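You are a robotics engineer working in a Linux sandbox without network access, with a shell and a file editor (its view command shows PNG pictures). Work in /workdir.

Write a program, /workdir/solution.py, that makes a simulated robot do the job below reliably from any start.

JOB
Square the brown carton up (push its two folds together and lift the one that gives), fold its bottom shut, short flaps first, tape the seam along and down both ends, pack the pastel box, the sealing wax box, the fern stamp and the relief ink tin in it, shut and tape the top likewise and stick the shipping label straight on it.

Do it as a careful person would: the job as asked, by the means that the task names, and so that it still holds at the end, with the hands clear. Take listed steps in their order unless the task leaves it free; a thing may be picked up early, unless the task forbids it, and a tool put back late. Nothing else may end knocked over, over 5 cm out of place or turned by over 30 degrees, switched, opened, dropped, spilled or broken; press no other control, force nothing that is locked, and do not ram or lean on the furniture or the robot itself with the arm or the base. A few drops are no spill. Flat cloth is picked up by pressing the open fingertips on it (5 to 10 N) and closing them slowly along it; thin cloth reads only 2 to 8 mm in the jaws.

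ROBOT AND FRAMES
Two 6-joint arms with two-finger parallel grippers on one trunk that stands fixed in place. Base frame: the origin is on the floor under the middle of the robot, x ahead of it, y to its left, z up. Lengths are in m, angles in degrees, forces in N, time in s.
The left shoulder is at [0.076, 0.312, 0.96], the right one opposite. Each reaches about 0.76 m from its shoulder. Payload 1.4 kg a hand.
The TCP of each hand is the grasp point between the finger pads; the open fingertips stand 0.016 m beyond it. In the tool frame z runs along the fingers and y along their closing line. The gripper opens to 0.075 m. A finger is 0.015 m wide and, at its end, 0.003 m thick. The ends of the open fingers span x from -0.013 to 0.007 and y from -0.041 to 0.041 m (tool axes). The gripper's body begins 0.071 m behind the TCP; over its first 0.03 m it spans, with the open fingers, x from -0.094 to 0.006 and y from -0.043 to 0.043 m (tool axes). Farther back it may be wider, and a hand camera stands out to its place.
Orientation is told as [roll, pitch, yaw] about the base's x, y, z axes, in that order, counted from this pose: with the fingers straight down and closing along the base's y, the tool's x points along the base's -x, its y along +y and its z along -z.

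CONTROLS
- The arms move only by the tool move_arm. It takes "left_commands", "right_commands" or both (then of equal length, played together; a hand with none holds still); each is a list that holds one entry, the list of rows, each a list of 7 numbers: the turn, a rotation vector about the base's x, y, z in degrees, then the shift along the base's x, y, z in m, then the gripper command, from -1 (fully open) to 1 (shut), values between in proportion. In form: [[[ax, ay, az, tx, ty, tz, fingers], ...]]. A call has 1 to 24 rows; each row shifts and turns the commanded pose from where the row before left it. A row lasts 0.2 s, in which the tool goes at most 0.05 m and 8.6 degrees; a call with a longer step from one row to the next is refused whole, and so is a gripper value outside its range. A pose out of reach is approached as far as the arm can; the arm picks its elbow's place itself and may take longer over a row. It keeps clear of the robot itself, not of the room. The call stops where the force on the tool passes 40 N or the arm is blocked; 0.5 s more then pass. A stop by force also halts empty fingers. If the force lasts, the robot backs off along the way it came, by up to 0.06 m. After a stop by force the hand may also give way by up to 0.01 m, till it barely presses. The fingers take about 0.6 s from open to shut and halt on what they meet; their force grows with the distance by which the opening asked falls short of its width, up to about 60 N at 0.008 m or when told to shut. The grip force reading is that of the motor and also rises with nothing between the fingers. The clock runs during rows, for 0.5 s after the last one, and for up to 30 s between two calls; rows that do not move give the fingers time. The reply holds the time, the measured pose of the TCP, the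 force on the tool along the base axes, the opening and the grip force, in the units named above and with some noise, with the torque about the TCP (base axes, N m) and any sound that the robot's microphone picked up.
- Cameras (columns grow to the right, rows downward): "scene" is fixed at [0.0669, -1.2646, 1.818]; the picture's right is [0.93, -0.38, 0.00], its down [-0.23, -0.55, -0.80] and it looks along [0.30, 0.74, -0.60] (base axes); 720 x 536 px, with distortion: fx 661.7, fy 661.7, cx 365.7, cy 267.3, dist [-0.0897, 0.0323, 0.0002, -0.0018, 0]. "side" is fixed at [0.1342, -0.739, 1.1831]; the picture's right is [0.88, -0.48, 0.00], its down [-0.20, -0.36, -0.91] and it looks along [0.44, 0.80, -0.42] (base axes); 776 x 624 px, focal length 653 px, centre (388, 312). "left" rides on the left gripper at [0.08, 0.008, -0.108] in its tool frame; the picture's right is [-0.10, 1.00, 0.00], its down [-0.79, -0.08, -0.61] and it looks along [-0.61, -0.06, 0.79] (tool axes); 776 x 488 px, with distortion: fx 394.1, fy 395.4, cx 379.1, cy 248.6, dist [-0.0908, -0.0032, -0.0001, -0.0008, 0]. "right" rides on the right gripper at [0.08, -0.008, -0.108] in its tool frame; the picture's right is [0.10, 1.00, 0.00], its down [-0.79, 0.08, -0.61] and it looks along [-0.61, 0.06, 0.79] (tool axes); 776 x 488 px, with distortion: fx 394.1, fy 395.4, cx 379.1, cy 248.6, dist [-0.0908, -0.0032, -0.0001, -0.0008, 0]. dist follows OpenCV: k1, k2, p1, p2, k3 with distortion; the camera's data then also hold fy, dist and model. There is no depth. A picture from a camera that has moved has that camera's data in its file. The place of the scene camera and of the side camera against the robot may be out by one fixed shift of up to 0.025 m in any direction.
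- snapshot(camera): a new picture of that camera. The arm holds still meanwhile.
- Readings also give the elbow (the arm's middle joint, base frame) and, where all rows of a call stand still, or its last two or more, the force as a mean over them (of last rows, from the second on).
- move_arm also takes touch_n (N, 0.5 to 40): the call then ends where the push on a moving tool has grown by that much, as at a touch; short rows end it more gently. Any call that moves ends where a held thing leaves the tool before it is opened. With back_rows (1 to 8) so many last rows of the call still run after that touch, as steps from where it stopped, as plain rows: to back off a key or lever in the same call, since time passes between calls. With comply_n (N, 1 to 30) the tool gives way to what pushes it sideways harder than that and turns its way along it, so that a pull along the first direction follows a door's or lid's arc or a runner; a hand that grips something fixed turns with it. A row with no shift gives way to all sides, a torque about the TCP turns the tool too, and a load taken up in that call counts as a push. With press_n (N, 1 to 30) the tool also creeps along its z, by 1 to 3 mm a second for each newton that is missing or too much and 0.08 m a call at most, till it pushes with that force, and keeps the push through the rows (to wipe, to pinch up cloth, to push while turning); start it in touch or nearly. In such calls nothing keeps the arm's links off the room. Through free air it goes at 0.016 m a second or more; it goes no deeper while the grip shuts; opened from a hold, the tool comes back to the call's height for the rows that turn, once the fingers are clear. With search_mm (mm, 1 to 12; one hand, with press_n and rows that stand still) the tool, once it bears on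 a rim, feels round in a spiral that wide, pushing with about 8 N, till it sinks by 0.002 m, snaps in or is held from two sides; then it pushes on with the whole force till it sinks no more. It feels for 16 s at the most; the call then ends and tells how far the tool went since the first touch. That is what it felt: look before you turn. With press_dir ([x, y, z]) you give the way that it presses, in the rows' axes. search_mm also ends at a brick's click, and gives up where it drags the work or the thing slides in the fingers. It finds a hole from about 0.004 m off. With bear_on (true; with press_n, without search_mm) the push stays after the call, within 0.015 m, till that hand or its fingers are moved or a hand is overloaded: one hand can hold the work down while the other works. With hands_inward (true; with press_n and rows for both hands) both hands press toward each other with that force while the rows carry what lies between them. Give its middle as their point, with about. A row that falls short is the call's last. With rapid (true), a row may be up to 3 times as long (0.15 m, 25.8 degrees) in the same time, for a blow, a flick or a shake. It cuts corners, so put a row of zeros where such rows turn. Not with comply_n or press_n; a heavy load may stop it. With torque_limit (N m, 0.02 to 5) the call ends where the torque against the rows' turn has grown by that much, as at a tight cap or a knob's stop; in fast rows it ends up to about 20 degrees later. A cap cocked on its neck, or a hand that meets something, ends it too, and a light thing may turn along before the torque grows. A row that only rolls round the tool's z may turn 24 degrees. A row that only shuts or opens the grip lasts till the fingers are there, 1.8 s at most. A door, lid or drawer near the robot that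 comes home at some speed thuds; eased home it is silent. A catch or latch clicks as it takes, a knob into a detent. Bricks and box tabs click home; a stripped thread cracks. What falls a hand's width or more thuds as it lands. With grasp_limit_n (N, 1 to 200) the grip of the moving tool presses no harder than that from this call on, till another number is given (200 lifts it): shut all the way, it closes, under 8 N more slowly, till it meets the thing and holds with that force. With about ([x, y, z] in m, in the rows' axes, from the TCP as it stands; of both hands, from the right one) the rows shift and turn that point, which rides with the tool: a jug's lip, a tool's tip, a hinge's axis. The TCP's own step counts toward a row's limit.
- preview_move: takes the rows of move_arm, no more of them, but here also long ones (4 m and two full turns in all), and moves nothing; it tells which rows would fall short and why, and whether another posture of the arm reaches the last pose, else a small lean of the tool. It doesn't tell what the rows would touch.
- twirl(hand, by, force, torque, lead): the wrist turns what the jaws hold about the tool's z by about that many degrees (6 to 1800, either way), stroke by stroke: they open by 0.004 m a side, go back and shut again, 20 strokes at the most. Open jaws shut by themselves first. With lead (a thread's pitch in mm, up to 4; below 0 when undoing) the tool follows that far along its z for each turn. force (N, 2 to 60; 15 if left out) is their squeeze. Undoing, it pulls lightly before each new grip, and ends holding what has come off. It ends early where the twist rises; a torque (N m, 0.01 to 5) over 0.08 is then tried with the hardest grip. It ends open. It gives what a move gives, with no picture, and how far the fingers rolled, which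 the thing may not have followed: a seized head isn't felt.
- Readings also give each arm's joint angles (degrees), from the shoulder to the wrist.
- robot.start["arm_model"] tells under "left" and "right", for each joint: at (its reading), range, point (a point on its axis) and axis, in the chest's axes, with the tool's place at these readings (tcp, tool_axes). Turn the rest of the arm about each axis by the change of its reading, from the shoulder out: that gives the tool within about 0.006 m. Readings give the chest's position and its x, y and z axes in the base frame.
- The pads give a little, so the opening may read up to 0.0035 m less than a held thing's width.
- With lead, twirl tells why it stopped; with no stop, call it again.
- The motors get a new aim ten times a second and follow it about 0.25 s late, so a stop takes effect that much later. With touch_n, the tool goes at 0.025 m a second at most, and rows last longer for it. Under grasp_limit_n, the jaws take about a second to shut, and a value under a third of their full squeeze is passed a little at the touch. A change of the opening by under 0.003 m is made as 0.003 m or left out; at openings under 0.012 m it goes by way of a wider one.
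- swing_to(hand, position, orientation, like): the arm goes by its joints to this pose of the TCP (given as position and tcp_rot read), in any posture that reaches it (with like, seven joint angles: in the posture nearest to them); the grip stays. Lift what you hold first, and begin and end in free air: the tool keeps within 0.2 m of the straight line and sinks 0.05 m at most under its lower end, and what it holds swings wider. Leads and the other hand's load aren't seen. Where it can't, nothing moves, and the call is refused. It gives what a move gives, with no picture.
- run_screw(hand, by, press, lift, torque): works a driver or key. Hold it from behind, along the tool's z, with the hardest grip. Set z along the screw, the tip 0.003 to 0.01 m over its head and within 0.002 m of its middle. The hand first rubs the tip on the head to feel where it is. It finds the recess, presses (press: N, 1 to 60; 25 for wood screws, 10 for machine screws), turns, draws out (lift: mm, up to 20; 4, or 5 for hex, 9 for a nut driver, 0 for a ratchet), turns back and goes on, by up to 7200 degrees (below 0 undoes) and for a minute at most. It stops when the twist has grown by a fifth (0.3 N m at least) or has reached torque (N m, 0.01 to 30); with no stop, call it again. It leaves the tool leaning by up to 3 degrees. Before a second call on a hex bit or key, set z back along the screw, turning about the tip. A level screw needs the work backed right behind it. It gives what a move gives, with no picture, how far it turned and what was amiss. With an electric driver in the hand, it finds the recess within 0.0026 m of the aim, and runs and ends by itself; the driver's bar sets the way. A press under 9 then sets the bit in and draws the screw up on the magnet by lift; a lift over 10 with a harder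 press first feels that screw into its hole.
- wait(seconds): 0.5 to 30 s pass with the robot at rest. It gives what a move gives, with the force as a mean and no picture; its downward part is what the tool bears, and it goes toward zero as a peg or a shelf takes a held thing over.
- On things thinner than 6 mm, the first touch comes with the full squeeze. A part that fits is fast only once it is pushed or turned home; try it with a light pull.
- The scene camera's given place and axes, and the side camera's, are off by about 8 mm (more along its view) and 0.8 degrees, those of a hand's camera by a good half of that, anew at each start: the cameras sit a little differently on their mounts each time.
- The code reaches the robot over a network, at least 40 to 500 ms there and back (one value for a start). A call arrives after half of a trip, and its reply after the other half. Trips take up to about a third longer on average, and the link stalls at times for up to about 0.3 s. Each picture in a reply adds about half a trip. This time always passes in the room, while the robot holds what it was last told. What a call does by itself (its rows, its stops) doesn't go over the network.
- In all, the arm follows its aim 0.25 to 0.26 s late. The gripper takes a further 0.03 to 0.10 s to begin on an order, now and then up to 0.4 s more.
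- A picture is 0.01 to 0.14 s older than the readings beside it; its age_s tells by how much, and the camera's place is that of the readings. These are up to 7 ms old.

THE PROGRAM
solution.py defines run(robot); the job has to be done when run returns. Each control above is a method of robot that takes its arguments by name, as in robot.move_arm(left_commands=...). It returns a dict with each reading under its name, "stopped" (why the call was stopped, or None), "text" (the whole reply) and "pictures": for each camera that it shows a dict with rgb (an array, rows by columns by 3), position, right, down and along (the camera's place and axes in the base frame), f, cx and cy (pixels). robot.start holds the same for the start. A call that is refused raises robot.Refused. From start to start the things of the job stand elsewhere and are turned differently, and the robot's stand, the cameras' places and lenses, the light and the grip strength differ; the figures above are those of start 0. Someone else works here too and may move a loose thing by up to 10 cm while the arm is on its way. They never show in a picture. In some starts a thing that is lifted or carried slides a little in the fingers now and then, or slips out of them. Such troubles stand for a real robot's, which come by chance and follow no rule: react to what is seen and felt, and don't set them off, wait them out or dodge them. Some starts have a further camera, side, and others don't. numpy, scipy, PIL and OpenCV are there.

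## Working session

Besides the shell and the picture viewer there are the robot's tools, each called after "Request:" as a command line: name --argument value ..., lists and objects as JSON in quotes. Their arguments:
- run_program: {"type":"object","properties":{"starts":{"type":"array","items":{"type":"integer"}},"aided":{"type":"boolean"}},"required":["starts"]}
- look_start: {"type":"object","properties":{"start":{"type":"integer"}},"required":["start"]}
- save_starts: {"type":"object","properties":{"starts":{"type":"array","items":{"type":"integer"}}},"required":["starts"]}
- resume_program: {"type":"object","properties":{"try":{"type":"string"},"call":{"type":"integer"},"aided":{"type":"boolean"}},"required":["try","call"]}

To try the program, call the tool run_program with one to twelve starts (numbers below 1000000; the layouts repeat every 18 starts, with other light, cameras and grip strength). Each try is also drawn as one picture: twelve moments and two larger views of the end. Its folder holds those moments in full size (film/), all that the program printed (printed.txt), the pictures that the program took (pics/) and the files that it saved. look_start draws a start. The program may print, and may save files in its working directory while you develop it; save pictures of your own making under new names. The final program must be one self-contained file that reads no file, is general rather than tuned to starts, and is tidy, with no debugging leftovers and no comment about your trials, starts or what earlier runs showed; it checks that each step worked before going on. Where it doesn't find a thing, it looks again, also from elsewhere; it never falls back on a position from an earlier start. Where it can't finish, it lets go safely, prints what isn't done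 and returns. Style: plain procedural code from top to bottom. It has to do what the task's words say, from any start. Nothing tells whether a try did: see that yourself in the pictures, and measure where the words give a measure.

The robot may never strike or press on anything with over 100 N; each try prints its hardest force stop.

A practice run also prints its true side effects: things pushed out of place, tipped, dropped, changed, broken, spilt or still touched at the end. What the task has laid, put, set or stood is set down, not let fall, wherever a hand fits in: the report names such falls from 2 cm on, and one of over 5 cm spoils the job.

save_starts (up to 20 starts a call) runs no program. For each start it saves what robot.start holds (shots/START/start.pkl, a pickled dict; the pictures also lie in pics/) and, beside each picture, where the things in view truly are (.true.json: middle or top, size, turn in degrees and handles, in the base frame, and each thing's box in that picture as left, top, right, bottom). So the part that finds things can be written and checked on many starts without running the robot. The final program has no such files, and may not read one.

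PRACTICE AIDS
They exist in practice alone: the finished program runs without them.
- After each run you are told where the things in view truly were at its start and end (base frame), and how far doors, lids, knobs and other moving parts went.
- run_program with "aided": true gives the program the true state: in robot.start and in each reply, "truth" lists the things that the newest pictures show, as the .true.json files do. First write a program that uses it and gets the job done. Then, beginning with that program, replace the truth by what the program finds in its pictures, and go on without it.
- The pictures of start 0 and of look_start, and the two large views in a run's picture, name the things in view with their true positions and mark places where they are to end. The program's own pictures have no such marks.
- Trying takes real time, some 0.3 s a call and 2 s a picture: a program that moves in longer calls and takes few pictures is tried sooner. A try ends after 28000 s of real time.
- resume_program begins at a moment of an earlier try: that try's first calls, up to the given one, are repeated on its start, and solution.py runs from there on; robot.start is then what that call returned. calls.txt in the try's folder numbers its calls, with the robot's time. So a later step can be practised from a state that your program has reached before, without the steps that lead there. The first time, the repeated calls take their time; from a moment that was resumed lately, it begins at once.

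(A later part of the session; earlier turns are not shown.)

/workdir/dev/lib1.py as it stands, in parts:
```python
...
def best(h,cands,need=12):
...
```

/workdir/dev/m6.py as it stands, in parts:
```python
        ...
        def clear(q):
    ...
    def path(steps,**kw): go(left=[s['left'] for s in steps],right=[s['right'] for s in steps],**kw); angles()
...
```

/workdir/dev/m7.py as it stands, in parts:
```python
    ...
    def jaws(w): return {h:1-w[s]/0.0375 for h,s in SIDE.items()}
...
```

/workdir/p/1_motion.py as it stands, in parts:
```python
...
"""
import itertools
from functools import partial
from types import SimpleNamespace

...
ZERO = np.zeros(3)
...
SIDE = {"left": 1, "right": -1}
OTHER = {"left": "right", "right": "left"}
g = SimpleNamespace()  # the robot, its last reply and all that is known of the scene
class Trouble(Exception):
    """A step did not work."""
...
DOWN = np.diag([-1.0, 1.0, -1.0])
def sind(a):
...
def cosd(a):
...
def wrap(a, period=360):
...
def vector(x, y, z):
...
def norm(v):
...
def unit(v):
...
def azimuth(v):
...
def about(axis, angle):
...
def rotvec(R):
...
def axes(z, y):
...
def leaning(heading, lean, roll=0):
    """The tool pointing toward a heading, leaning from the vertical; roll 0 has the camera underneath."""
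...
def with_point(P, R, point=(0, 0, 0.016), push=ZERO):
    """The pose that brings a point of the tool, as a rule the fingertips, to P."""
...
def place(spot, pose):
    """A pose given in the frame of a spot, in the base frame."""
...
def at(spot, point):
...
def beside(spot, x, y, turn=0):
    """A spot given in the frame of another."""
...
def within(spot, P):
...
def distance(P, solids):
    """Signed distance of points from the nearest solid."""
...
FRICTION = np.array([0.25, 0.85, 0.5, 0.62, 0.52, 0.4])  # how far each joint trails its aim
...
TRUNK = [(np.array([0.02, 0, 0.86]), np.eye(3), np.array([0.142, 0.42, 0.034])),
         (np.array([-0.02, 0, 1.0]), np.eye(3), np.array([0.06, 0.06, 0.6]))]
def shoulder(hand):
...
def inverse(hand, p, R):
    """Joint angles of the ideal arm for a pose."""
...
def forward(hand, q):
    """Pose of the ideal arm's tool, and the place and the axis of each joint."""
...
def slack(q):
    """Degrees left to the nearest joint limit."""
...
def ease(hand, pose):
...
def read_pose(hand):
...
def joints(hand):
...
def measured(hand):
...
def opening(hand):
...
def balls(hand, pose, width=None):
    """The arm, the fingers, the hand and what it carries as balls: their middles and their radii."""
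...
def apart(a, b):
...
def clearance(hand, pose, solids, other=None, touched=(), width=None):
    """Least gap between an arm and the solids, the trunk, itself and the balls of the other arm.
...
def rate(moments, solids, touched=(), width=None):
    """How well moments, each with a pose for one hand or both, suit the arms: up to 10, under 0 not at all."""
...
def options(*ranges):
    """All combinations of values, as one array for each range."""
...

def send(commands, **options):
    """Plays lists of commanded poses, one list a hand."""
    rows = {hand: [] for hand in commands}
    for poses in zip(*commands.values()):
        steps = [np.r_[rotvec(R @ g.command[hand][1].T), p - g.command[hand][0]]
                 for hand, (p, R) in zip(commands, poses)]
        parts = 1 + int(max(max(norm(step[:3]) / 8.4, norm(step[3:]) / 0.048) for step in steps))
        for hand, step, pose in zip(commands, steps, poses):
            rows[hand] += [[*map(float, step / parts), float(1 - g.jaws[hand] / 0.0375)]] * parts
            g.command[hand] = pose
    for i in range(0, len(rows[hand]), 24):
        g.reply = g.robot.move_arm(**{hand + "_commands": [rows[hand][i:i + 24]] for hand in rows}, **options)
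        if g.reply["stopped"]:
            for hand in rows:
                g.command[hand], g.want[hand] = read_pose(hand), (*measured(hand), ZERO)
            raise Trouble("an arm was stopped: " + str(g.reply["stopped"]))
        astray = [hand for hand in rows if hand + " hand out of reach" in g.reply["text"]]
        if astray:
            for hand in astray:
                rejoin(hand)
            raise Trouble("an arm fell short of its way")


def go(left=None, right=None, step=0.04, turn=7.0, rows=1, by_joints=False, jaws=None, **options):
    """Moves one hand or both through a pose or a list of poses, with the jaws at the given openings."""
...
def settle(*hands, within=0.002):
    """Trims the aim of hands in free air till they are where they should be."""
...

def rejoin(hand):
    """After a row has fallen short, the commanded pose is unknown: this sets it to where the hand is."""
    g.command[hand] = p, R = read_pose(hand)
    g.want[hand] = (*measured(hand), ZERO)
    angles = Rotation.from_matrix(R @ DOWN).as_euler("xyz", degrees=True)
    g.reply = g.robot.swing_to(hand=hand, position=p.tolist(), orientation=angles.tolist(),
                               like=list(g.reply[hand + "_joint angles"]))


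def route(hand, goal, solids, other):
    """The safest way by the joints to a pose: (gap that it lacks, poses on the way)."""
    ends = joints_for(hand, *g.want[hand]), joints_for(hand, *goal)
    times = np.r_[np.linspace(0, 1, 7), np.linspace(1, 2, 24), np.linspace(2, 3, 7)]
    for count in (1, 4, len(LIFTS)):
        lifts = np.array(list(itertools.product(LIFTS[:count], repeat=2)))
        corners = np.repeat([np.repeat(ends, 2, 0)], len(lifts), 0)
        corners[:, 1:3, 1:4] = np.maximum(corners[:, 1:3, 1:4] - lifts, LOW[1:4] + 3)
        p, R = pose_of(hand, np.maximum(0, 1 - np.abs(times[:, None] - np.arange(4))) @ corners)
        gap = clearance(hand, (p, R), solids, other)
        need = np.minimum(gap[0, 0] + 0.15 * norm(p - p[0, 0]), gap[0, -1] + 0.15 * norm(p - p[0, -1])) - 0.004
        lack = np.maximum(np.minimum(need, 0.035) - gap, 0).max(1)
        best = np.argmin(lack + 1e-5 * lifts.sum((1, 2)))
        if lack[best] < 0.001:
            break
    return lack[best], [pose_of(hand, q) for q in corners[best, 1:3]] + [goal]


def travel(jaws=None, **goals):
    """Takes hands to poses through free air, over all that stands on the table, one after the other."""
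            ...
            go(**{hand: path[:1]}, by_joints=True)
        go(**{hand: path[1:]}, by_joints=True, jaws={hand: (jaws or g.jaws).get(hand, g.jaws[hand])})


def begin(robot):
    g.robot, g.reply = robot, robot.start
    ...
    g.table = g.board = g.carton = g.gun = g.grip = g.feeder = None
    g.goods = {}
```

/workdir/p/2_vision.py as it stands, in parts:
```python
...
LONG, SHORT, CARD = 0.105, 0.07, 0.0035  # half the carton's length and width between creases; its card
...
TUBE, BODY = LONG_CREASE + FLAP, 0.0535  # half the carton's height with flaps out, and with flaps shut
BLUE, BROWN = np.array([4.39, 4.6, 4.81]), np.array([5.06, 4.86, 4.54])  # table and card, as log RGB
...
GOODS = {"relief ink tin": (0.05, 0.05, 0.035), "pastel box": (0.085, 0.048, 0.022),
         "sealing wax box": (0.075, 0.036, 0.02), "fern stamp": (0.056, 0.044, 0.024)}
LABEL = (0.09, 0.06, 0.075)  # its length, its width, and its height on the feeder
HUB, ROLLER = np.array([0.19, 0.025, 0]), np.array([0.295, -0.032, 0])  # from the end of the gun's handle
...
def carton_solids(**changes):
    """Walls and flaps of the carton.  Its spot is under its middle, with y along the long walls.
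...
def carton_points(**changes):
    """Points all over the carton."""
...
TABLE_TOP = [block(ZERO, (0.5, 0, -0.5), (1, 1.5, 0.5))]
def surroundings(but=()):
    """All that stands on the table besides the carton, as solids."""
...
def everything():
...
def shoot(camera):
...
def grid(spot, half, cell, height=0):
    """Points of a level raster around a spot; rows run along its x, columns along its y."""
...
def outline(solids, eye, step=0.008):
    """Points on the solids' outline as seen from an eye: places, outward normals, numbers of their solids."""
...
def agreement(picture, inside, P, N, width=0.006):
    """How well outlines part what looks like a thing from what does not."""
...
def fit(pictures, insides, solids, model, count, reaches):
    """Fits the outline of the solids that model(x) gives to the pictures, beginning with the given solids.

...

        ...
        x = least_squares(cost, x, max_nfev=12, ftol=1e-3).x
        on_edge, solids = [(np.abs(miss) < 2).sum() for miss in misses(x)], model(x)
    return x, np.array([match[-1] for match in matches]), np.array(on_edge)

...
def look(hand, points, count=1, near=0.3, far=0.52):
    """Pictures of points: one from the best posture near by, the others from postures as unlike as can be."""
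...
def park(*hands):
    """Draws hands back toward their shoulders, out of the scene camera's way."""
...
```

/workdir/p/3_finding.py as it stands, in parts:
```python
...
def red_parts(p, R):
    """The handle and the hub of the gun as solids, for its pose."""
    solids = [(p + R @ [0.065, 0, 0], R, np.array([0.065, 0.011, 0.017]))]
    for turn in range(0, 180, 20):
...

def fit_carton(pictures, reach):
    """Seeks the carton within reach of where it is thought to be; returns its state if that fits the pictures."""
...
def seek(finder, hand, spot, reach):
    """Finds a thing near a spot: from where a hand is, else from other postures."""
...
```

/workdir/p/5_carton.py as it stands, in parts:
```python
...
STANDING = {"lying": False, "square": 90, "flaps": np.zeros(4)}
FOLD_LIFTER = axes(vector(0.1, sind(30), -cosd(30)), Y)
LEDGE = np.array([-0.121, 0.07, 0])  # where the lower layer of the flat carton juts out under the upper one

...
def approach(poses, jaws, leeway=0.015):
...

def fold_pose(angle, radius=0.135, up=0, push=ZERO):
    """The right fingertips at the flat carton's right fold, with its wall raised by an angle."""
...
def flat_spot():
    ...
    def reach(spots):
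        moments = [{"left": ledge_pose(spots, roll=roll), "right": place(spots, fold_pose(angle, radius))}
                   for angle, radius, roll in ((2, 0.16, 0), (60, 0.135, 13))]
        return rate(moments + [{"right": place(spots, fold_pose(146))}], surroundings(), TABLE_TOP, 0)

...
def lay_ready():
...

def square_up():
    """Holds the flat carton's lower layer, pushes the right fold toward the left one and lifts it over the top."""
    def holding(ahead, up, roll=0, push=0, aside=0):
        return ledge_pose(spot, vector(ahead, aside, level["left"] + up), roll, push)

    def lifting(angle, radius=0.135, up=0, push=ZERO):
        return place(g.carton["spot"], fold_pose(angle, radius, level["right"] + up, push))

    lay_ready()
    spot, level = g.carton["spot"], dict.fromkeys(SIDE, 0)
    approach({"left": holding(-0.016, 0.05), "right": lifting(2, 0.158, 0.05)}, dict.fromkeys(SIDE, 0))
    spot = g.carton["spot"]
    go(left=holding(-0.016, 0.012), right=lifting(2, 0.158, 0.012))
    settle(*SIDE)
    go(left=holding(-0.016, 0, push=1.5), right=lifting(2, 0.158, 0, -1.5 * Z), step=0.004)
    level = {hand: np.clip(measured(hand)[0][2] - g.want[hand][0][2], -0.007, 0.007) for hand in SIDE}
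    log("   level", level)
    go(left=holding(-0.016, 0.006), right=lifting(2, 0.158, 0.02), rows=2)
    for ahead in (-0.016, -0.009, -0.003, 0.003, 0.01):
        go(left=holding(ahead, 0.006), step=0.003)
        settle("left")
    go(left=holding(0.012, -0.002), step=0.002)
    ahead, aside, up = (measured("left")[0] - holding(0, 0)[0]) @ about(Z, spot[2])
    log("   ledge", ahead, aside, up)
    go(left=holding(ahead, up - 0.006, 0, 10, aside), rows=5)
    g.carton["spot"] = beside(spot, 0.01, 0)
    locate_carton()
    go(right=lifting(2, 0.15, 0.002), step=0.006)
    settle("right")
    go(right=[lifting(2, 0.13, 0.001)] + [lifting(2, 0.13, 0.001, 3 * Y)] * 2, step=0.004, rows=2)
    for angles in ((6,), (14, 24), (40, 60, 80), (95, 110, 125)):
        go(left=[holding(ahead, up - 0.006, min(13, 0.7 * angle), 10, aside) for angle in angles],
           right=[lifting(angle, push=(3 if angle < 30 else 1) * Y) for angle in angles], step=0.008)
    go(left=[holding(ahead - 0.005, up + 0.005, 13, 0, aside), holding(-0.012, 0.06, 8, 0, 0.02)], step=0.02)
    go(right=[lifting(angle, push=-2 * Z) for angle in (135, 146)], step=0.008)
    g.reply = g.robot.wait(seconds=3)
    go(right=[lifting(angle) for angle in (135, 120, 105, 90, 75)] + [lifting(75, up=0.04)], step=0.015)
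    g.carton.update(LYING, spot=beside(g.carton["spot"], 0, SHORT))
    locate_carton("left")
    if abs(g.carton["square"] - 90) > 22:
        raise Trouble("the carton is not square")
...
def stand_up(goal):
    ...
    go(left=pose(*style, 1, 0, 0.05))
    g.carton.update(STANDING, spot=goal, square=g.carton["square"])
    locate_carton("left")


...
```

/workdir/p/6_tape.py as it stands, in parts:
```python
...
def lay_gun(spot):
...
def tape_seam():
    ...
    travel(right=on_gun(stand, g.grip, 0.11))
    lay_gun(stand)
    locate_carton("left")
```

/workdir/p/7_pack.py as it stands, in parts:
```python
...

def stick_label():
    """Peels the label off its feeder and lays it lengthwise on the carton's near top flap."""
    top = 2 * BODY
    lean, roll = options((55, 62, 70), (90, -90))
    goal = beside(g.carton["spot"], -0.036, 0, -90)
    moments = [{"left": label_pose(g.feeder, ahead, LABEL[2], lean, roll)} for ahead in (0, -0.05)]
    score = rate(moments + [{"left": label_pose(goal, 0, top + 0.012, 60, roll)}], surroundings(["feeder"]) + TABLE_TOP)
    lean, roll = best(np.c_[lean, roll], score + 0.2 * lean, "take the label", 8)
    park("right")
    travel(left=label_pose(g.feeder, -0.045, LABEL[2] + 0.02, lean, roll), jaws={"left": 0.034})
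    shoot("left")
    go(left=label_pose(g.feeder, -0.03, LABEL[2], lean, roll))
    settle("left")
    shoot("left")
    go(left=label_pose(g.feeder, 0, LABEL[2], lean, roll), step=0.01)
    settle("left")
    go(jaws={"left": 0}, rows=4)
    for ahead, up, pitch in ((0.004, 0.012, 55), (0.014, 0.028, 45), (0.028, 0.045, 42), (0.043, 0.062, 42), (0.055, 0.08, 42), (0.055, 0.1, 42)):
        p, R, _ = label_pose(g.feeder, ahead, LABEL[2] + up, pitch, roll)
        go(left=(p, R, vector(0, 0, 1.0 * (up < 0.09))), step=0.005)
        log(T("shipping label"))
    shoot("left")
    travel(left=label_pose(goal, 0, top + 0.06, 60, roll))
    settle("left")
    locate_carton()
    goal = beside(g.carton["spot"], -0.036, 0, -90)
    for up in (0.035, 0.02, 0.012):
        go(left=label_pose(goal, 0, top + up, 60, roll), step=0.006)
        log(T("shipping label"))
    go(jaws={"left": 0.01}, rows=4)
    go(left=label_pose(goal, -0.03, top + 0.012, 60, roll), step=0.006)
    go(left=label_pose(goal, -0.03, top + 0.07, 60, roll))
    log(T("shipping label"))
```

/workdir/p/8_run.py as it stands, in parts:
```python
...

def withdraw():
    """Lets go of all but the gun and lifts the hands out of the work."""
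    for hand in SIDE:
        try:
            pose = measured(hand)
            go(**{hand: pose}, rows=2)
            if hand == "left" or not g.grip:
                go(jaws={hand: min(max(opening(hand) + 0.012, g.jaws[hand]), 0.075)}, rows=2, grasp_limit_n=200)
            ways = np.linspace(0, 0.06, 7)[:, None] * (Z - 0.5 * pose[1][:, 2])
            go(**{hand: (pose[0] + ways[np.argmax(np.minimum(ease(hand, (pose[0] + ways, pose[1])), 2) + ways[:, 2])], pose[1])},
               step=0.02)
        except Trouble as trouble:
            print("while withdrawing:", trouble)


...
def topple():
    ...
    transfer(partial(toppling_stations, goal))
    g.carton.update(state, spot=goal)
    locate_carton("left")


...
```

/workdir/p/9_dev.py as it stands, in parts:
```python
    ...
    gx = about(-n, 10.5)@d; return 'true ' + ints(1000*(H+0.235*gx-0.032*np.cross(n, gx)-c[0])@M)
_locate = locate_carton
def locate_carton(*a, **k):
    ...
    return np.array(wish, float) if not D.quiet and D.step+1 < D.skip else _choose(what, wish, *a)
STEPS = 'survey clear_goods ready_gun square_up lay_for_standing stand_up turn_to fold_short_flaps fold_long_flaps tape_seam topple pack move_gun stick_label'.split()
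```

```bash
cd /workdir
python3 - <<'E'
import re
def sub(f,a,b,n=1):
    s=open(f).read(); assert s.count(a)>=1,(f,a); 
    assert n==0 or s.count(a)==n,(f,a,s.count(a)); open(f,'w').write(s.replace(a,b))
open('/workdir/dev/ed.py','w').write('''
def sub(f,a,b,n=1):
    import glob; f=glob.glob(f"/workdir/p/{f}_*.py")[0]
    s=open(f).read(); assert s.count(a)>=1,("missing",f,a)
    assert n==0 or s.count(a)==n,(f,a,s.count(a)); open(f,'w').write(s.replace(a,b))
def put(f,name,text):
    """replace top-level function name"""
    import glob,re; f=glob.glob(f"/workdir/p/{f}_*.py")[0]; s=open(f).read()
    m=re.search(r"^def "+name+r"\\(.*?(?=^\\S|\\Z)",s[:],re.S|re.M); assert m,name
    i=m.start(); m2=re.search(r"^\\S",s[i+4:].split("\\n",1)[1],re.M); j=len(s) if not m2 else i+4+len(s[i+4:].split("\\n",1)[0])+1+m2.start()
    open(f,'w').write(s[:i]+(text.strip("\\n")+"\\n"+("\\n\\n" if j<len(s) else "") if text else "")+s[j:])
''')
E
python3 - <<'E'
exec(open('/workdir/dev/ed.py').read())
sub(1,'import itertools\n','import itertools\nimport re\n')
put(1,'send','''
def send(commands, **options):
    """Plays lists of commanded poses, one list a hand."""
    rows = {hand: [] for hand in commands}
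    for poses in zip(*commands.values()):
        steps = [np.r_[rotvec(R @ g.command[hand][1].T), p - g.command[hand][0]]
                 for hand, (p, R) in zip(commands, poses)]
        parts = 1 + int(max(max(norm(step[:3]) / 8.4, norm(step[3:]) / 0.048) for step in steps))
        for hand, step, pose in zip(commands, steps, poses):
            rows[hand] += [[*map(float, step / parts), float(1 - g.jaws[hand] / 0.0375)]] * parts
            g.command[hand] = pose
    for i in range(0, len(rows[hand]), 24):
        g.reply = g.robot.move_arm(**{hand + "_commands": [rows[hand][i:i + 24]] for hand in rows}, **options)
        text = g.reply["text"]
        g.heard += re.findall(r"\\b(?:rip|snap)\\b", text)
        g.astray |= {hand for hand in rows if hand + " hand out of reach" in text}
        misses = re.findall(r"short by ([\\d.]+) m and ([\\d.]+) degrees", text)
        if g.reply["stopped"] or any(float(shift) > 0.012 or float(turn) > 5 for shift, turn in misses):
            g.astray |= set(rows)
            for hand in rows:
                g.command[hand], g.want[hand], g.q[hand] = read_pose(hand), (*measured(hand), ZERO), joints(hand)
            raise Trouble("an arm fell short of its way: " + str(g.reply["stopped"] or "out of reach"))
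''')
put(1,'rejoin','''
def rejoin(hand):
    """After a row has fallen short, the commanded pose is unknown: in free air this makes it known again."""
    g.command[hand] = p, R = read_pose(hand)
    angles = Rotation.from_matrix(R @ DOWN).as_euler("xyz", degrees=True)
    try:
        g.reply = g.robot.swing_to(hand=hand, position=p.tolist(), orientation=angles.tolist(),
                                   like=list(g.reply[hand + "_joint angles"]))
        g.astray.remove(hand)
    except g.robot.Refused:
        g.command[hand] = forward(hand, joints(hand) + 0.7 * FRICTION * g.way[hand])[:2]
    g.trim[hand] = np.zeros(6)
    go(**{hand: g.want[hand]})


def back_off(hand, reach=0.06, solids=None):
    """Draws a hand out of the work along the freest straight way."""
    p, R = g.want[hand][:2]
    ways = reach * unit(options(*[(-1, -0.5, 0, 0.5, 1)] * 2, (0.15, 0.6, 1.5)).T)
    poses = p + ways[:, None] * np.linspace(0.25, 1, 4)[:, None], R
    other = balls(OTHER[hand], measured(OTHER[hand]))
    gaps = np.array([clearance(hand, poses, [solid], other) for solid in solids or everything()])
    score = np.minimum(gaps, 0.03).sum((0, 2)) + 2 * np.minimum(gaps.min(0), 0.01).sum(1)
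    score += 0.02 * np.minimum(ease(hand, poses), 2).min(1) + 0.1 * ways @ (Z - R[:, 2])
    go(**{hand: (p + ways[score.argmax()], R)}, step=0.02)
''')
sub(1,'''        go(**{hand: path[1:]}, by_joints=True, jaws={hand: (jaws or g.jaws).get(hand, g.jaws[hand])})
''','''        go(**{hand: path[1:]}, by_joints=True, jaws={hand: (jaws or g.jaws).get(hand, g.jaws[hand])})
        if hand in g.astray:
            rejoin(hand)
''')
sub(1,'    g.goods = {}\n','    g.goods, g.astray, g.heard = {}, set(), []\n')
sub(2,'''        on_edge, solids = [(np.abs(miss) < 2).sum() for miss in misses(x)], model(x)
''','''        solids = model(x)
    millimetres = [0.001 * picture["f"] / norm(solids[0][0] - picture["pose"][0]) for picture in pictures]
    on_edge = [(np.abs(miss) < 1.4 + size).sum() for miss, size in zip(misses(x), millimetres)]
''')
sub(3,'solids = [(p + R @ [0.065, 0, 0], R, np.array([0.065, 0.011, 0.017]))]','solids = [(p + R @ [0.065, 0, 0], R, np.array([0.064, 0.01, 0.016]))]')
put(3,'fit_carton','''
def fit_carton(pictures, reach, state):
    """Seeks the carton in a state within reach of its spot: the share of its outline that is found, and its state."""
    carton, insides = {**g.carton, **state}, [like(picture["log"], BROWN) for picture in pictures]
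    steps = np.linspace(-1, 1, 25)
    moves = options(reach * steps, reach * steps, 250 * reach * steps[::3]).T
    spots, score = carton["spot"] + moves, -0.5 * norm(moves * [1, 1, 0.002]) / reach
    for picture, inside in zip(pictures, insides):
        P, N, _ = outline(carton_solids(**carton), picture["pose"][0], 0.014)
        score = score + agreement(picture, inside, at(spots[:, None], within(carton["spot"], P)),
                                  N @ about(Z, -moves[:, 2]), 0.005 + reach / 25)
    carton["spot"] = spots[score.argmax()]
    flat = carton["square"] < 10

    def changed(x):
        return {**carton, "spot": carton["spot"] + x[:3] * [0.01, 0.01, 5],
                "square": carton["square"] + x[3] * (0.3 if flat else 2 if carton["foot"] else 7),
                "flaps": carton["flaps"] + x[4:] * (0.3 if flat else 7)}

    x, in_sight, on_edge = fit(pictures, insides, carton_solids(**carton), lambda x: carton_solids(**changed(x)), 8,
                               (16, 9, 4))
    log("   fit", in_sight, on_edge, round(on_edge.sum() / max(in_sight.sum(), 80), 2))
    return on_edge.sum() / max(in_sight.sum(), 80), changed(x)
''')
put(3,'locate_carton','''
def locate_carton(*hands, states=({},)):
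    """Finds the carton, in the first of some states or else in the likeliest; tells how far it has moved.

    The given hands look from good postures, and from others if that does not do.
    """
    pictures = [picture for hand in hands for picture in look(hand, carton_points(**states[0]))]
    pictures += [shoot(camera) for camera in ("left", "right", "scene") if camera not in hands]
    found = [fit_carton(pictures, 0.04, states[0])]
    if found[0][0] < 0.72:
        found += [fit_carton(pictures, 0.12, state) for state in states]
    if max(share for share, _ in found) < 0.62 and hands:
        pictures = [picture for hand in hands for picture in look(hand, carton_points(**states[0]), 2, 0.4, 0.6)]
        park(*hands)
        pictures.append(shoot("scene"))
        found = [fit_carton(pictures, 0.14, state) for state in states]
    share, carton = max(found, key=lambda fitted: fitted[0])
    if share < 0.55:
        raise Trouble("the carton is not where it should be")
    moved, g.carton = carton["spot"] - g.carton["spot"], carton
    return norm(moved * [1, 1, 0.002])
''')
sub(5,'''FOLD_LIFTER = axes(vector(0.1, sind(30), -cosd(30)), Y)
''','''FOLD_LIFTER, FOLD_JAWS = axes(vector(0.1, sind(30), -cosd(30)), Y), 0.044
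''')
put(5,'fold_pose','''
def fold_pose(angle, radius=0.133, up=0, push=ZERO):
    """The pad of the right hand's lower finger at the flat carton's right fold, with its wall raised by an angle."""
    low = np.interp(angle, (120, 150), (0.003, -0.0055))
    P = vector(-0.104, -0.035 - radius * cosd(angle), radius * sind(angle) - low + up)
    R = about(Y, 0.4 * np.clip(angle - 60, 0, 40)) @ FOLD_LIFTER
    return with_point(P, R, (0, -FOLD_JAWS / 2, 0.016), push)
''')
sub(5,'''        moments = [{"left": ledge_pose(spots, roll=roll), "right": place(spots, fold_pose(angle, radius))}
                   for angle, radius, roll in ((2, 0.16, 0), (60, 0.135, 13))]
        return rate(moments + [{"right": place(spots, fold_pose(146))}], surroundings(), TABLE_TOP, 0)''',
'''        moments = [{"left": ledge_pose(spots, roll=roll), "right": place(spots, fold_pose(angle, radius))}
                   for angle, radius, roll in ((2, 0.16, 0), (60, 0.133, 13))]
        return rate(moments + [{"right": place(spots, fold_pose(146))}], surroundings(), TABLE_TOP, 0.02)''')
put(5,'square_up','''
def square_up():
    """Holds the flat carton's lower layer, pushes the right fold toward the left one and lifts it over the top."""
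    def holding(ahead, up, roll=0, push=0, aside=0):
        return ledge_pose(spot, vector(ahead, aside, level["left"] + up), roll, push)

    def lifting(angle, radius=0.133, up=0, push=ZERO):
        return place(flat(), fold_pose(angle, radius, level["right"] + up, push))

    def flat():
        return beside(g.carton["spot"], 0, SHORT * (cosd(g.carton["square"]) - 1))

    begun = g.carton["square"]
    if abs(begun - 90) < 22:
        return
    if begun < 10:
        lay_ready()
    spot, level, roll = flat(), dict.fromkeys(SIDE, 0), 13 * (begun > 10)
    first = (2, 0.158) if begun < 17 else (begun - 14, 0.133)
    approach({"left": holding(-0.016, 0.05, roll), "right": lifting(*first, 0.05)}, {"left": 0, "right": FOLD_JAWS})
    spot = flat()
    go(left=holding(-0.016, 0.012, roll), right=lifting(*first, 0.012))
    settle(*SIDE, within=0.003)
    go(left=holding(-0.016, 0, roll, 1.5), right=lifting(*first, 0, -1.5 * Z), step=0.004)
    level = {hand: np.clip(measured(hand)[0][2] - g.want[hand][0][2], -0.007, 0.007) for hand in SIDE}
    log("   level", level)
    go(left=holding(-0.016, 0.006, roll), right=lifting(*first, 0.02), rows=2)
    for ahead in (-0.008, 0.002, 0.01):
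        go(left=holding(ahead, 0.006, roll), step=0.003)
        settle("left")
    go(left=holding(0.012, -0.002, roll), step=0.002)
    ahead, aside, up = (measured("left")[0] - holding(0, 0, roll)[0]) @ about(Z, spot[2])
    log("   ledge", ahead, aside, up)
    go(left=holding(ahead, up - 0.006, roll, 10, aside), rows=5)
    g.carton["spot"] = beside(g.carton["spot"], 0.01, 0)
    locate_carton()
    go(right=lifting(*first, 0.001), step=0.006)
    settle("right")
    if begun < 17:
        go(right=[lifting(2, 0.134)] + [lifting(2, 0.134, push=3 * Y)] * 2, step=0.004, rows=2)
    for angles in ((6,), (14, 24), (40, 60, 80), (95, 110, 125)):
        angles = np.maximum(angles, begun)
        go(left=[holding(ahead, up - 0.006, min(13, 0.7 * angle), 10, aside) for angle in angles],
           right=[lifting(angle, push=np.interp(angle, (24, 60), (4, 1)) * Y) for angle in angles], step=0.008)
    go(left=holding(ahead - 0.005, up + 0.005, 13, 0, aside), rows=2)
    back_off("left", 0.07, TABLE_TOP + carton_solids(spot=beside(flat(), 0, SHORT + 0.058), square=146))
    go(right=[lifting(angle, push=-2 * Z) for angle in (135, 146)], step=0.008)
    g.reply = g.robot.wait(seconds=3)
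    go(right=[lifting(angle) for angle in (135, 120, 105, 90, 75)] + [lifting(75, up=0.04)], step=0.015)
    states = [{"spot": beside(flat(), 0, SHORT * (1 - cosd(angle))), "square": angle} for angle in (90, 65, 40, 18, 2)]
    g.carton.update(states[0])
    locate_carton("left", states=states)
    if abs(g.carton["square"] - 90) > 22:
        raise Trouble("the carton is not square")
''')
sub(5,'''    g.carton.update(STANDING, spot=goal, square=g.carton["square"])
    locate_carton("left")
''','''    lying = dict(g.carton)
    g.carton.update(lying=False, spot=goal)
    locate_carton("left", states=({}, lying))
    if g.carton["lying"]:
        raise Trouble("the carton does not stand")
''')
put(8,'withdraw','''
def withdraw():
    """Lets go of all but the gun and draws the hands out of the work."""
    for hand in SIDE:
        try:
            go(**{hand: measured(hand)}, rows=2)
            if hand == "left" or not g.grip:
                go(jaws={hand: min(max(opening(hand) + 0.012, g.jaws[hand]), 0.075)}, rows=2, grasp_limit_n=200)
            back_off(hand)
            if hand in g.astray:
                rejoin(hand)
        except Trouble as trouble:
            print("While withdrawing:", trouble)
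''')
sub(8,'''    g.carton.update(state, spot=goal)
    locate_carton("left")
''','''    standing = dict(g.carton)
    g.carton.update(state, spot=goal)
    locate_carton("left", states=({}, standing))
    if not g.carton["lying"]:
        raise Trouble("the carton does not lie")
''')
sub(6,'''    lay_gun(stand)
    locate_carton("left")
''','''    lay_gun(stand)
    locate_carton("left", states=({}, {"flaps": np.array([48.0, 48, 90, 90])}))
    log("   heard", g.heard)
    if min(g.carton["flaps"][:2]) < 75:
        raise Trouble("the tape does not hold the flaps")
''')
put(7,'stick_label','''
def stick_label():
    """Peels the label off its feeder and lays it lengthwise on the carton's near top flap."""
    def goal():
        return beside(g.carton["spot"], -0.034, 0, -90)

    top = 2 * BODY
    lean, roll = options((55, 62, 70), (90, -90))
    moments = [{"left": label_pose(g.feeder, ahead, LABEL[2], lean, roll)} for ahead in (0, -0.05)]
    score = rate(moments + [{"left": label_pose(goal(), 0, top + 0.012, 60, roll)}], surroundings(["feeder"]) + TABLE_TOP)
    lean, roll = best(np.c_[lean, roll], score + 0.2 * lean, "take the label", 8)
    park("right")
    look("left", grid(g.feeder, (0.06, 0.05), 0.02, LABEL[2]).reshape(-1, 3), 1, 0.2, 0.35)
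    found = seek(partial(find_top, "label"), "left", g.feeder, 0.12)
    g.feeder = np.r_[found[:2], g.feeder[2] + wrap(found[2] - g.feeder[2], 180)]
    log("   label", g.feeder, T("shipping label"))
    travel(left=label_pose(g.feeder, -0.045, LABEL[2] + 0.02, lean, roll), jaws={"left": 0.034})
    shoot("left")
    go(left=label_pose(g.feeder, -0.03, LABEL[2], lean, roll))
    settle("left")
    go(left=label_pose(g.feeder, 0, LABEL[2], lean, roll), step=0.01)
    settle("left")
    go(jaws={"left": 0}, rows=4)
    for ahead, up, pitch in ((0.004, 0.012, 55), (0.014, 0.028, 45), (0.028, 0.045, 42), (0.043, 0.062, 42),
                             (0.055, 0.08, 42), (0.055, 0.1, 42)):
        p, R, _ = label_pose(g.feeder, ahead, LABEL[2] + up, pitch, roll)
        go(left=(p, R, vector(0, 0, 1.0 * (up < 0.09))), step=0.005)
        log(T("shipping label"))
    shoot("left")
    travel(left=label_pose(goal(), 0, top + 0.08, 60, roll))
    settle("left")
    locate_carton()
    for up in (0.035, 0.02, 0.012):
        go(left=label_pose(goal(), 0, top + up, 60, roll), step=0.006)
        log(T("shipping label"))
    go(jaws={"left": 0.01}, rows=4)
    go(left=label_pose(goal(), -0.03, top + 0.012, 60, roll), step=0.006)
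    go(left=label_pose(goal(), -0.03, top + 0.07, 60, roll))
    log(T("shipping label"), goal())
    rub_label(goal())


def rub_label(spot):
    """Rubs the label down with the fingertips, from its middle outward."""
    def pose(x, y, heading, lean, up=0, push=0):
        return place(spot, with_point(vector(x, y, 2 * BODY + up), leaning(heading, lean), (0.007, 0, 0.016), -push * Z))

    styles = options(range(-30, 91, 10), range(15, 51, 5))
    score = rate([{"left": pose(x, 0, *styles, up)} for x in (-0.04, 0.04) for up in (0, 0.03)], surroundings())
    style = best(styles.T, np.minimum(score, 6) - 0.05 * styles[1] - 0.01 * np.abs(styles[0]) + 5, "rub the label down")
    travel(left=pose(0.035, 0, *style, 0.03), jaws={"left": 0})
    for y in (0, 0.02, -0.02):
        go(left=[pose(0.035, y, *style, 0.012), pose(0.035, y, *style)], step=0.012)
        go(left=[pose(x, y, *style, 0, 4) for x in (0.035, -0.037)], step=0.008, rows=3)
        go(left=[pose(-0.037, y, *style, up) for up in (0, 0.02)], rows=2)
        log(T("shipping label"))
    back_off("left")
''')
E
cat > x/pv2.py <<'E'
steps(*STEPS)
_run=run
def run(robot):
    if int(os.getcwd().split('start')[-1].split('_')[0])!=18: return _run(robot)
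    begin(robot); park('left','right'); rng=np.random.default_rng(1); out=[]
    for a in g.arm.values(): a['give']=np.zeros(3)
    N=400000; c=rng.uniform((0.3,-0.25,0.76),(0.55,0.15,0.95),(N,3)); P={}
    for h in SIDE:
        p=c+rng.uniform((-0.08,0,-0.06),(0.08,0.12,0.06),(N,3))*[1,SIDE[h],1]; R=leaning(azimuth(p-shoulder(h))+rng.uniform(-60,60,N),rng.uniform(0,70,N),rng.uniform(-100,100,N)); P[h]=p,R
    ok=np.flatnonzero(np.minimum(ease('left',P['left']),ease('right',P['right']))>6)[:9000]; P={h:(p[ok],R[ok]) for h,(p,R) in P.items()}
    W={h:rng.choice([0,0.075]) for h in SIDE}; W={'left':0.0,'right':0.04}
    gap=apart(balls('left',P['left'],0),balls('right',P['right'],0.04)); own=np.minimum(*[clearance(h,P[h],[]) for h in SIDE])
    for i in np.flatnonzero((gap>-0.02)&(gap<0.07)&(own>0.02))[:700]:
        rows={}
        for h in SIDE:
            p0,R0=g.command[h]; d=np.array([-0.02,0.1*SIDE[h],0.0]); f=1-W[h]/0.0375
            rows[h+'_commands']=[[list(map(float,r)) for r in ([*rotvec(P[h][1][i]@R0.T),*(P[h][0][i]+d-p0),f],[0,0,0,*-d,f])]]
        try: t=robot.preview_move(**rows)['text']
        except Exception as e: t='EXC '+str(e)
        out.append(({h:(P[h][0][i],P[h][1][i]) for h in SIDE},gap[i],t))
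    pickle.dump(out,open('pv.pkl','wb'))
E
dev/mk pv2; cat v/mock.py; python3 v/t8.py | cut -c1-100
```

```text
import sys,os,pickle,numpy as np,importlib.util
sys.path.insert(0,'/workdir/dev'); from truth import truth
for s in map(int,sys.argv[1:]):
    d=f'/tmp/mock_start{s}'; os.makedirs(d,exist_ok=True); os.chdir(d)
    spec=importlib.util.spec_from_file_location('sol','/workdir/solution.py'); S=importlib.util.module_from_spec(spec); spec.loader.exec_module(S)
    class Robot:
        class Refused(Exception): pass
        def __init__(o): o.start=pickle.load(open(f'/workdir/shots/{s}/start.pkl','rb')); o.r=dict(o.start); o.r['text']=''
        def move_arm(o,**k):
            for h in ('left','right'):
                if h+'_commands' in k:
                    p,R=S.pose_of(h,S.g.q[h]); p,R=S.forward(h,S.g.q[h])[:2]; o.r[h+'_position']=p; o.r[h+'_tcp_rot']=S.Rotation.from_matrix(R@S.DOWN).as_euler('xyz',degrees=True); o.r['t']+=0.2*len(k[h+'_commands'][0])+0.7
            return dict(o.r)
        def snapshot(o,camera): return dict(pictures=o.r['pictures'],text='x')
        def wait(o,seconds): return dict(o.r)
    S.run(Robot()); print(s,''.join(l for l in open('log.txt') if any(k in l for k in ('lack','FAIL','real'))),S.g.reply['t'])
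right [ 0.433 -0.442  7.215] None {'name': 'red tape gun', 'centre': [0.587, -0.409, 0.749], 'size':
[-1.114 -0.67  -0.092] [37] [28] [ 0.429 -0.444  6.938]
right [ 0.433 -0.442  7.101] None {'name': 'red tape gun', 'centre': [0.587, -0.409, 0.749], 'size':
[-0.855 -0.578 -0.164] [38] [30] [ 0.43  -0.443  6.61 ]
right [ 0.431 -0.606 40.   ] [ 0.429 -0.445  7.553] {'name': 'red tape gun', 'centre': [0.547, -0.49
[-0.009 -0.365 -0.28 ] [39] [31] [ 0.428 -0.606 39.161]
```

```bash
cd /workdir && cat > v/sim.py <<'E'
# dry run of the whole job with an ideal arm: v/sim.py layouts
exec(open('/workdir/v/lay.py').read()); import traceback
VERB=os.environ.get('V'); ints=lambda v:','.join(str(int(round(x))) for x in v); true_roller=lambda:''
T=lambda n:{'centre':np.zeros(3),'tilt':0}
def log(*a):
    if a and isinstance(a[0],str) and (a[0].startswith('RETRY') or a[0].startswith('   spot')): OUT.append(' '.join(ints(x*[1000,1000,1]) if isinstance(x,np.ndarray) else f'{x:.0f}' if isinstance(x,float) else str(x).strip() for x in a))
class Mock:
    class Refused(Exception): pass
    def __init__(o,st): o.start=st; o.r=dict(st); o.r['text']=''; o.r['stopped']=None; o.n=0
    def move_arm(o,**k):
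        for h in SIDE:
            if h+'_commands' in k:
                p,R=forward(h,g.q[h])[:2]; o.r[h+'_position']=p; o.r[h+'_tcp_rot']=Rotation.from_matrix(R@DOWN).as_euler('xyz',degrees=True); n=len(k[h+'_commands'][0]); o.r[h+'_grip_width']=g.jaws[h] or 0.03*(k.get('grasp_limit_n')==18 or o.r[h+'_grip_width']==0.03)
        o.r['t']+=0.2*n+1; o.n+=1; return dict(o.r)
    def wait(o,seconds): o.r['t']+=seconds; return dict(o.r)
def shoot(c): g.robot.r['t']+=0.8; PICS.append(c); return {}
def survey(): park('left','right')
def holds(*a): pass
def fit_carton(pictures,reach,state): return 1,{**g.carton,**state}
def fit_gun(p,spot): return spot
def find_gun(p,spot,half): return beside(spot,*-HUB[:2])
def find_top(name,p,spot,half): return spot.copy()
def fit_grip(c): [shoot(x) for x in c]
def force(h): return g.want[h][2]
W={}
def worst(k,v,lim):
    if v<lim and v<W.get(k,(9e9,))[0]: W[k]=(v,next(f'{f.name}:{f.lineno}' for f in traceback.extract_stack()[::-1] if '/p/' in f.filename and '1_motion' not in f.filename and f.name not in('act','approach','roll','look')))
_send=send
def send(commands,**k):
    cur=dict(g.command)
    for poses in zip(*commands.values()):
        cur.update(zip(commands,poses)); B={h:balls(h,cur[h]) for h in SIDE}
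        n={h:29 for h in SIDE}; worst('arms',1000*apart(*[(B[h][0][:29],B[h][1][:29]) for h in SIDE]),ARMS)
        for h in commands:
            worst('ease'+h[0],slack(inverse(h,*cur[h])+[0,0,4,0,0,0]),0.5); P,r=B[h]
            worst('trunk'+h[0],1000*(distance(P,TRUNK)-r-np.clip(0.06-1.5*r,-0.005,0.013))[5:].min(),0)
            worst('things'+h[0],1000*(distance(P,surroundings(BUT))-r).min(),0)
    _send(commands,**k)
ARMS=15
_route=route
def route(*a):
    r=_route(*a); worst('lack'+a[0][0],-1000*r[0],-12); return r
depth=[0]; BUT=[]
def step(name):
    f=globals()[name]
    def w(*a,**k):
        if depth[0]: return f(*a,**k)
        depth[0]+=1; W.clear(); t=g.robot.r['t']; BUT[:]={'clear_goods':list(GOODS),'pack':list(GOODS),'ready_gun':['gun'],'move_gun':['gun'],'tape_seam':['gun'],'stick_label':['feeder']}.get(name,[])
        try: return f(*a,**k)
        finally:
            depth[0]-=1
            if W or VERB: OUT.append(f'{name}[{g.robot.r["t"]-t:.0f}s] '+' '.join(f'{k}{v:.0f}@{w}' for k,(v,w) in W.items()))
    w.__name__=name; globals()[name]=w
for n in 'clear_goods ready_gun square_up lay_for_standing stand_up turn_to fold_short_flaps fold_long_flaps tape_seam topple pack move_gun stick_label'.split(): step(n)
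print=lambda *a,_p=print:None
for s in map(int,sys.argv[1:]):
    OUT=[]; PICS=[]; layout(s); g.robot=Mock(g.robot.start); g.reply=dict(g.robot.r); t=time.time()
    try: job(); OUT.append('DONE')
    except Trouble as e: OUT.append('GAVE UP '+str(e))
    except Exception: OUT.append(traceback.format_exc(limit=-3))
    if not VERB: OUT=[o for o in OUT if not(o.startswith('spot') and float(o.split()[-1])>=3)]
    sys.stdout.write(f'--- {s} t={g.robot.r["t"]:.0f} calls={g.robot.n} pics={len(PICS)} cpu={time.time()-t:.0f}\n'+''.join('  '+o+'\n' for o in OUT))
E
nproc; V=1 python3 v/sim.py 0
```

```text
2
--- 0 t=1053 calls=396 pics=126 cpu=95
  clear_goods[37s] 
  ready_gun[21s] 
  spot square the carton up 510,-140,-20 5
  square_up[67s] arms-2@square_up:170 lackl-14@locate_carton:212
  lay_for_standing[0s] 
  spot stand the carton 440,-60,0 5
  stand_up[31s] 
  spot stand the carton 440,-60,0 5
  turn_to[0s] 
  fold_short_flaps[56s] arms4@fold_short_flaps:367
  spot tape the carton 480,-100,45 4
  turn_to[31s] 
  fold_long_flaps[44s] arms-0@swing_flaps:358
  tape_seam[148s] 
  spot lay the carton down 500,-40,-20 5
  topple[52s] easel-1@transfer:244
  spot pack the carton 430,20,0 5
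  stand_up[41s] 
  pack[28s] 
  pack[29s] 
  pack[29s] 
  pack[28s] 
  spot stand the carton 440,-60,0 5
  turn_to[24s] 
  fold_short_flaps[57s] arms3@fold_short_flaps:367
  spot tape the carton 480,-100,45 4
  turn_to[28s] 
  fold_long_flaps[39s] arms-3@swing_flaps:358
  tape_seam[145s] 
  move_gun[25s] 
  stick_label[82s] 
  DONE
```

```bash
cd /workdir && export OMP_NUM_THREADS=1 OPENBLAS_NUM_THREADS=1; (python3 v/sim.py 4 > /tmp/a.txt & python3 v/sim.py 1 > /tmp/b.txt; wait); cat /tmp/a.txt /tmp/b.txt
```

```text
--- 4 t=1115 calls=429 pics=140 cpu=133
  square_up[82s] trunkr-16@square_up:166 arms-2@square_up:170 lackl-14@locate_carton:212
  fold_short_flaps[54s] arms4@fold_short_flaps:367
  fold_long_flaps[40s] arms2@swing_flaps:358
  topple[56s] trunkl-11@transfer:233
  fold_short_flaps[55s] arms3@fold_short_flaps:367
  fold_long_flaps[39s] arms-3@swing_flaps:358
  tape_seam[145s] arms-0@run_tape:204
  DONE
--- 1 t=1115 calls=424 pics=134 cpu=135
  square_up[66s] arms-38@square_up:170
  fold_short_flaps[56s] arms4@fold_short_flaps:367
  fold_long_flaps[40s] arms2@swing_flaps:358
  topple[55s] trunkl-11@transfer:233
  fold_short_flaps[57s] arms3@fold_short_flaps:367
  fold_long_flaps[37s] arms-2@swing_flaps:358
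  DONE
```

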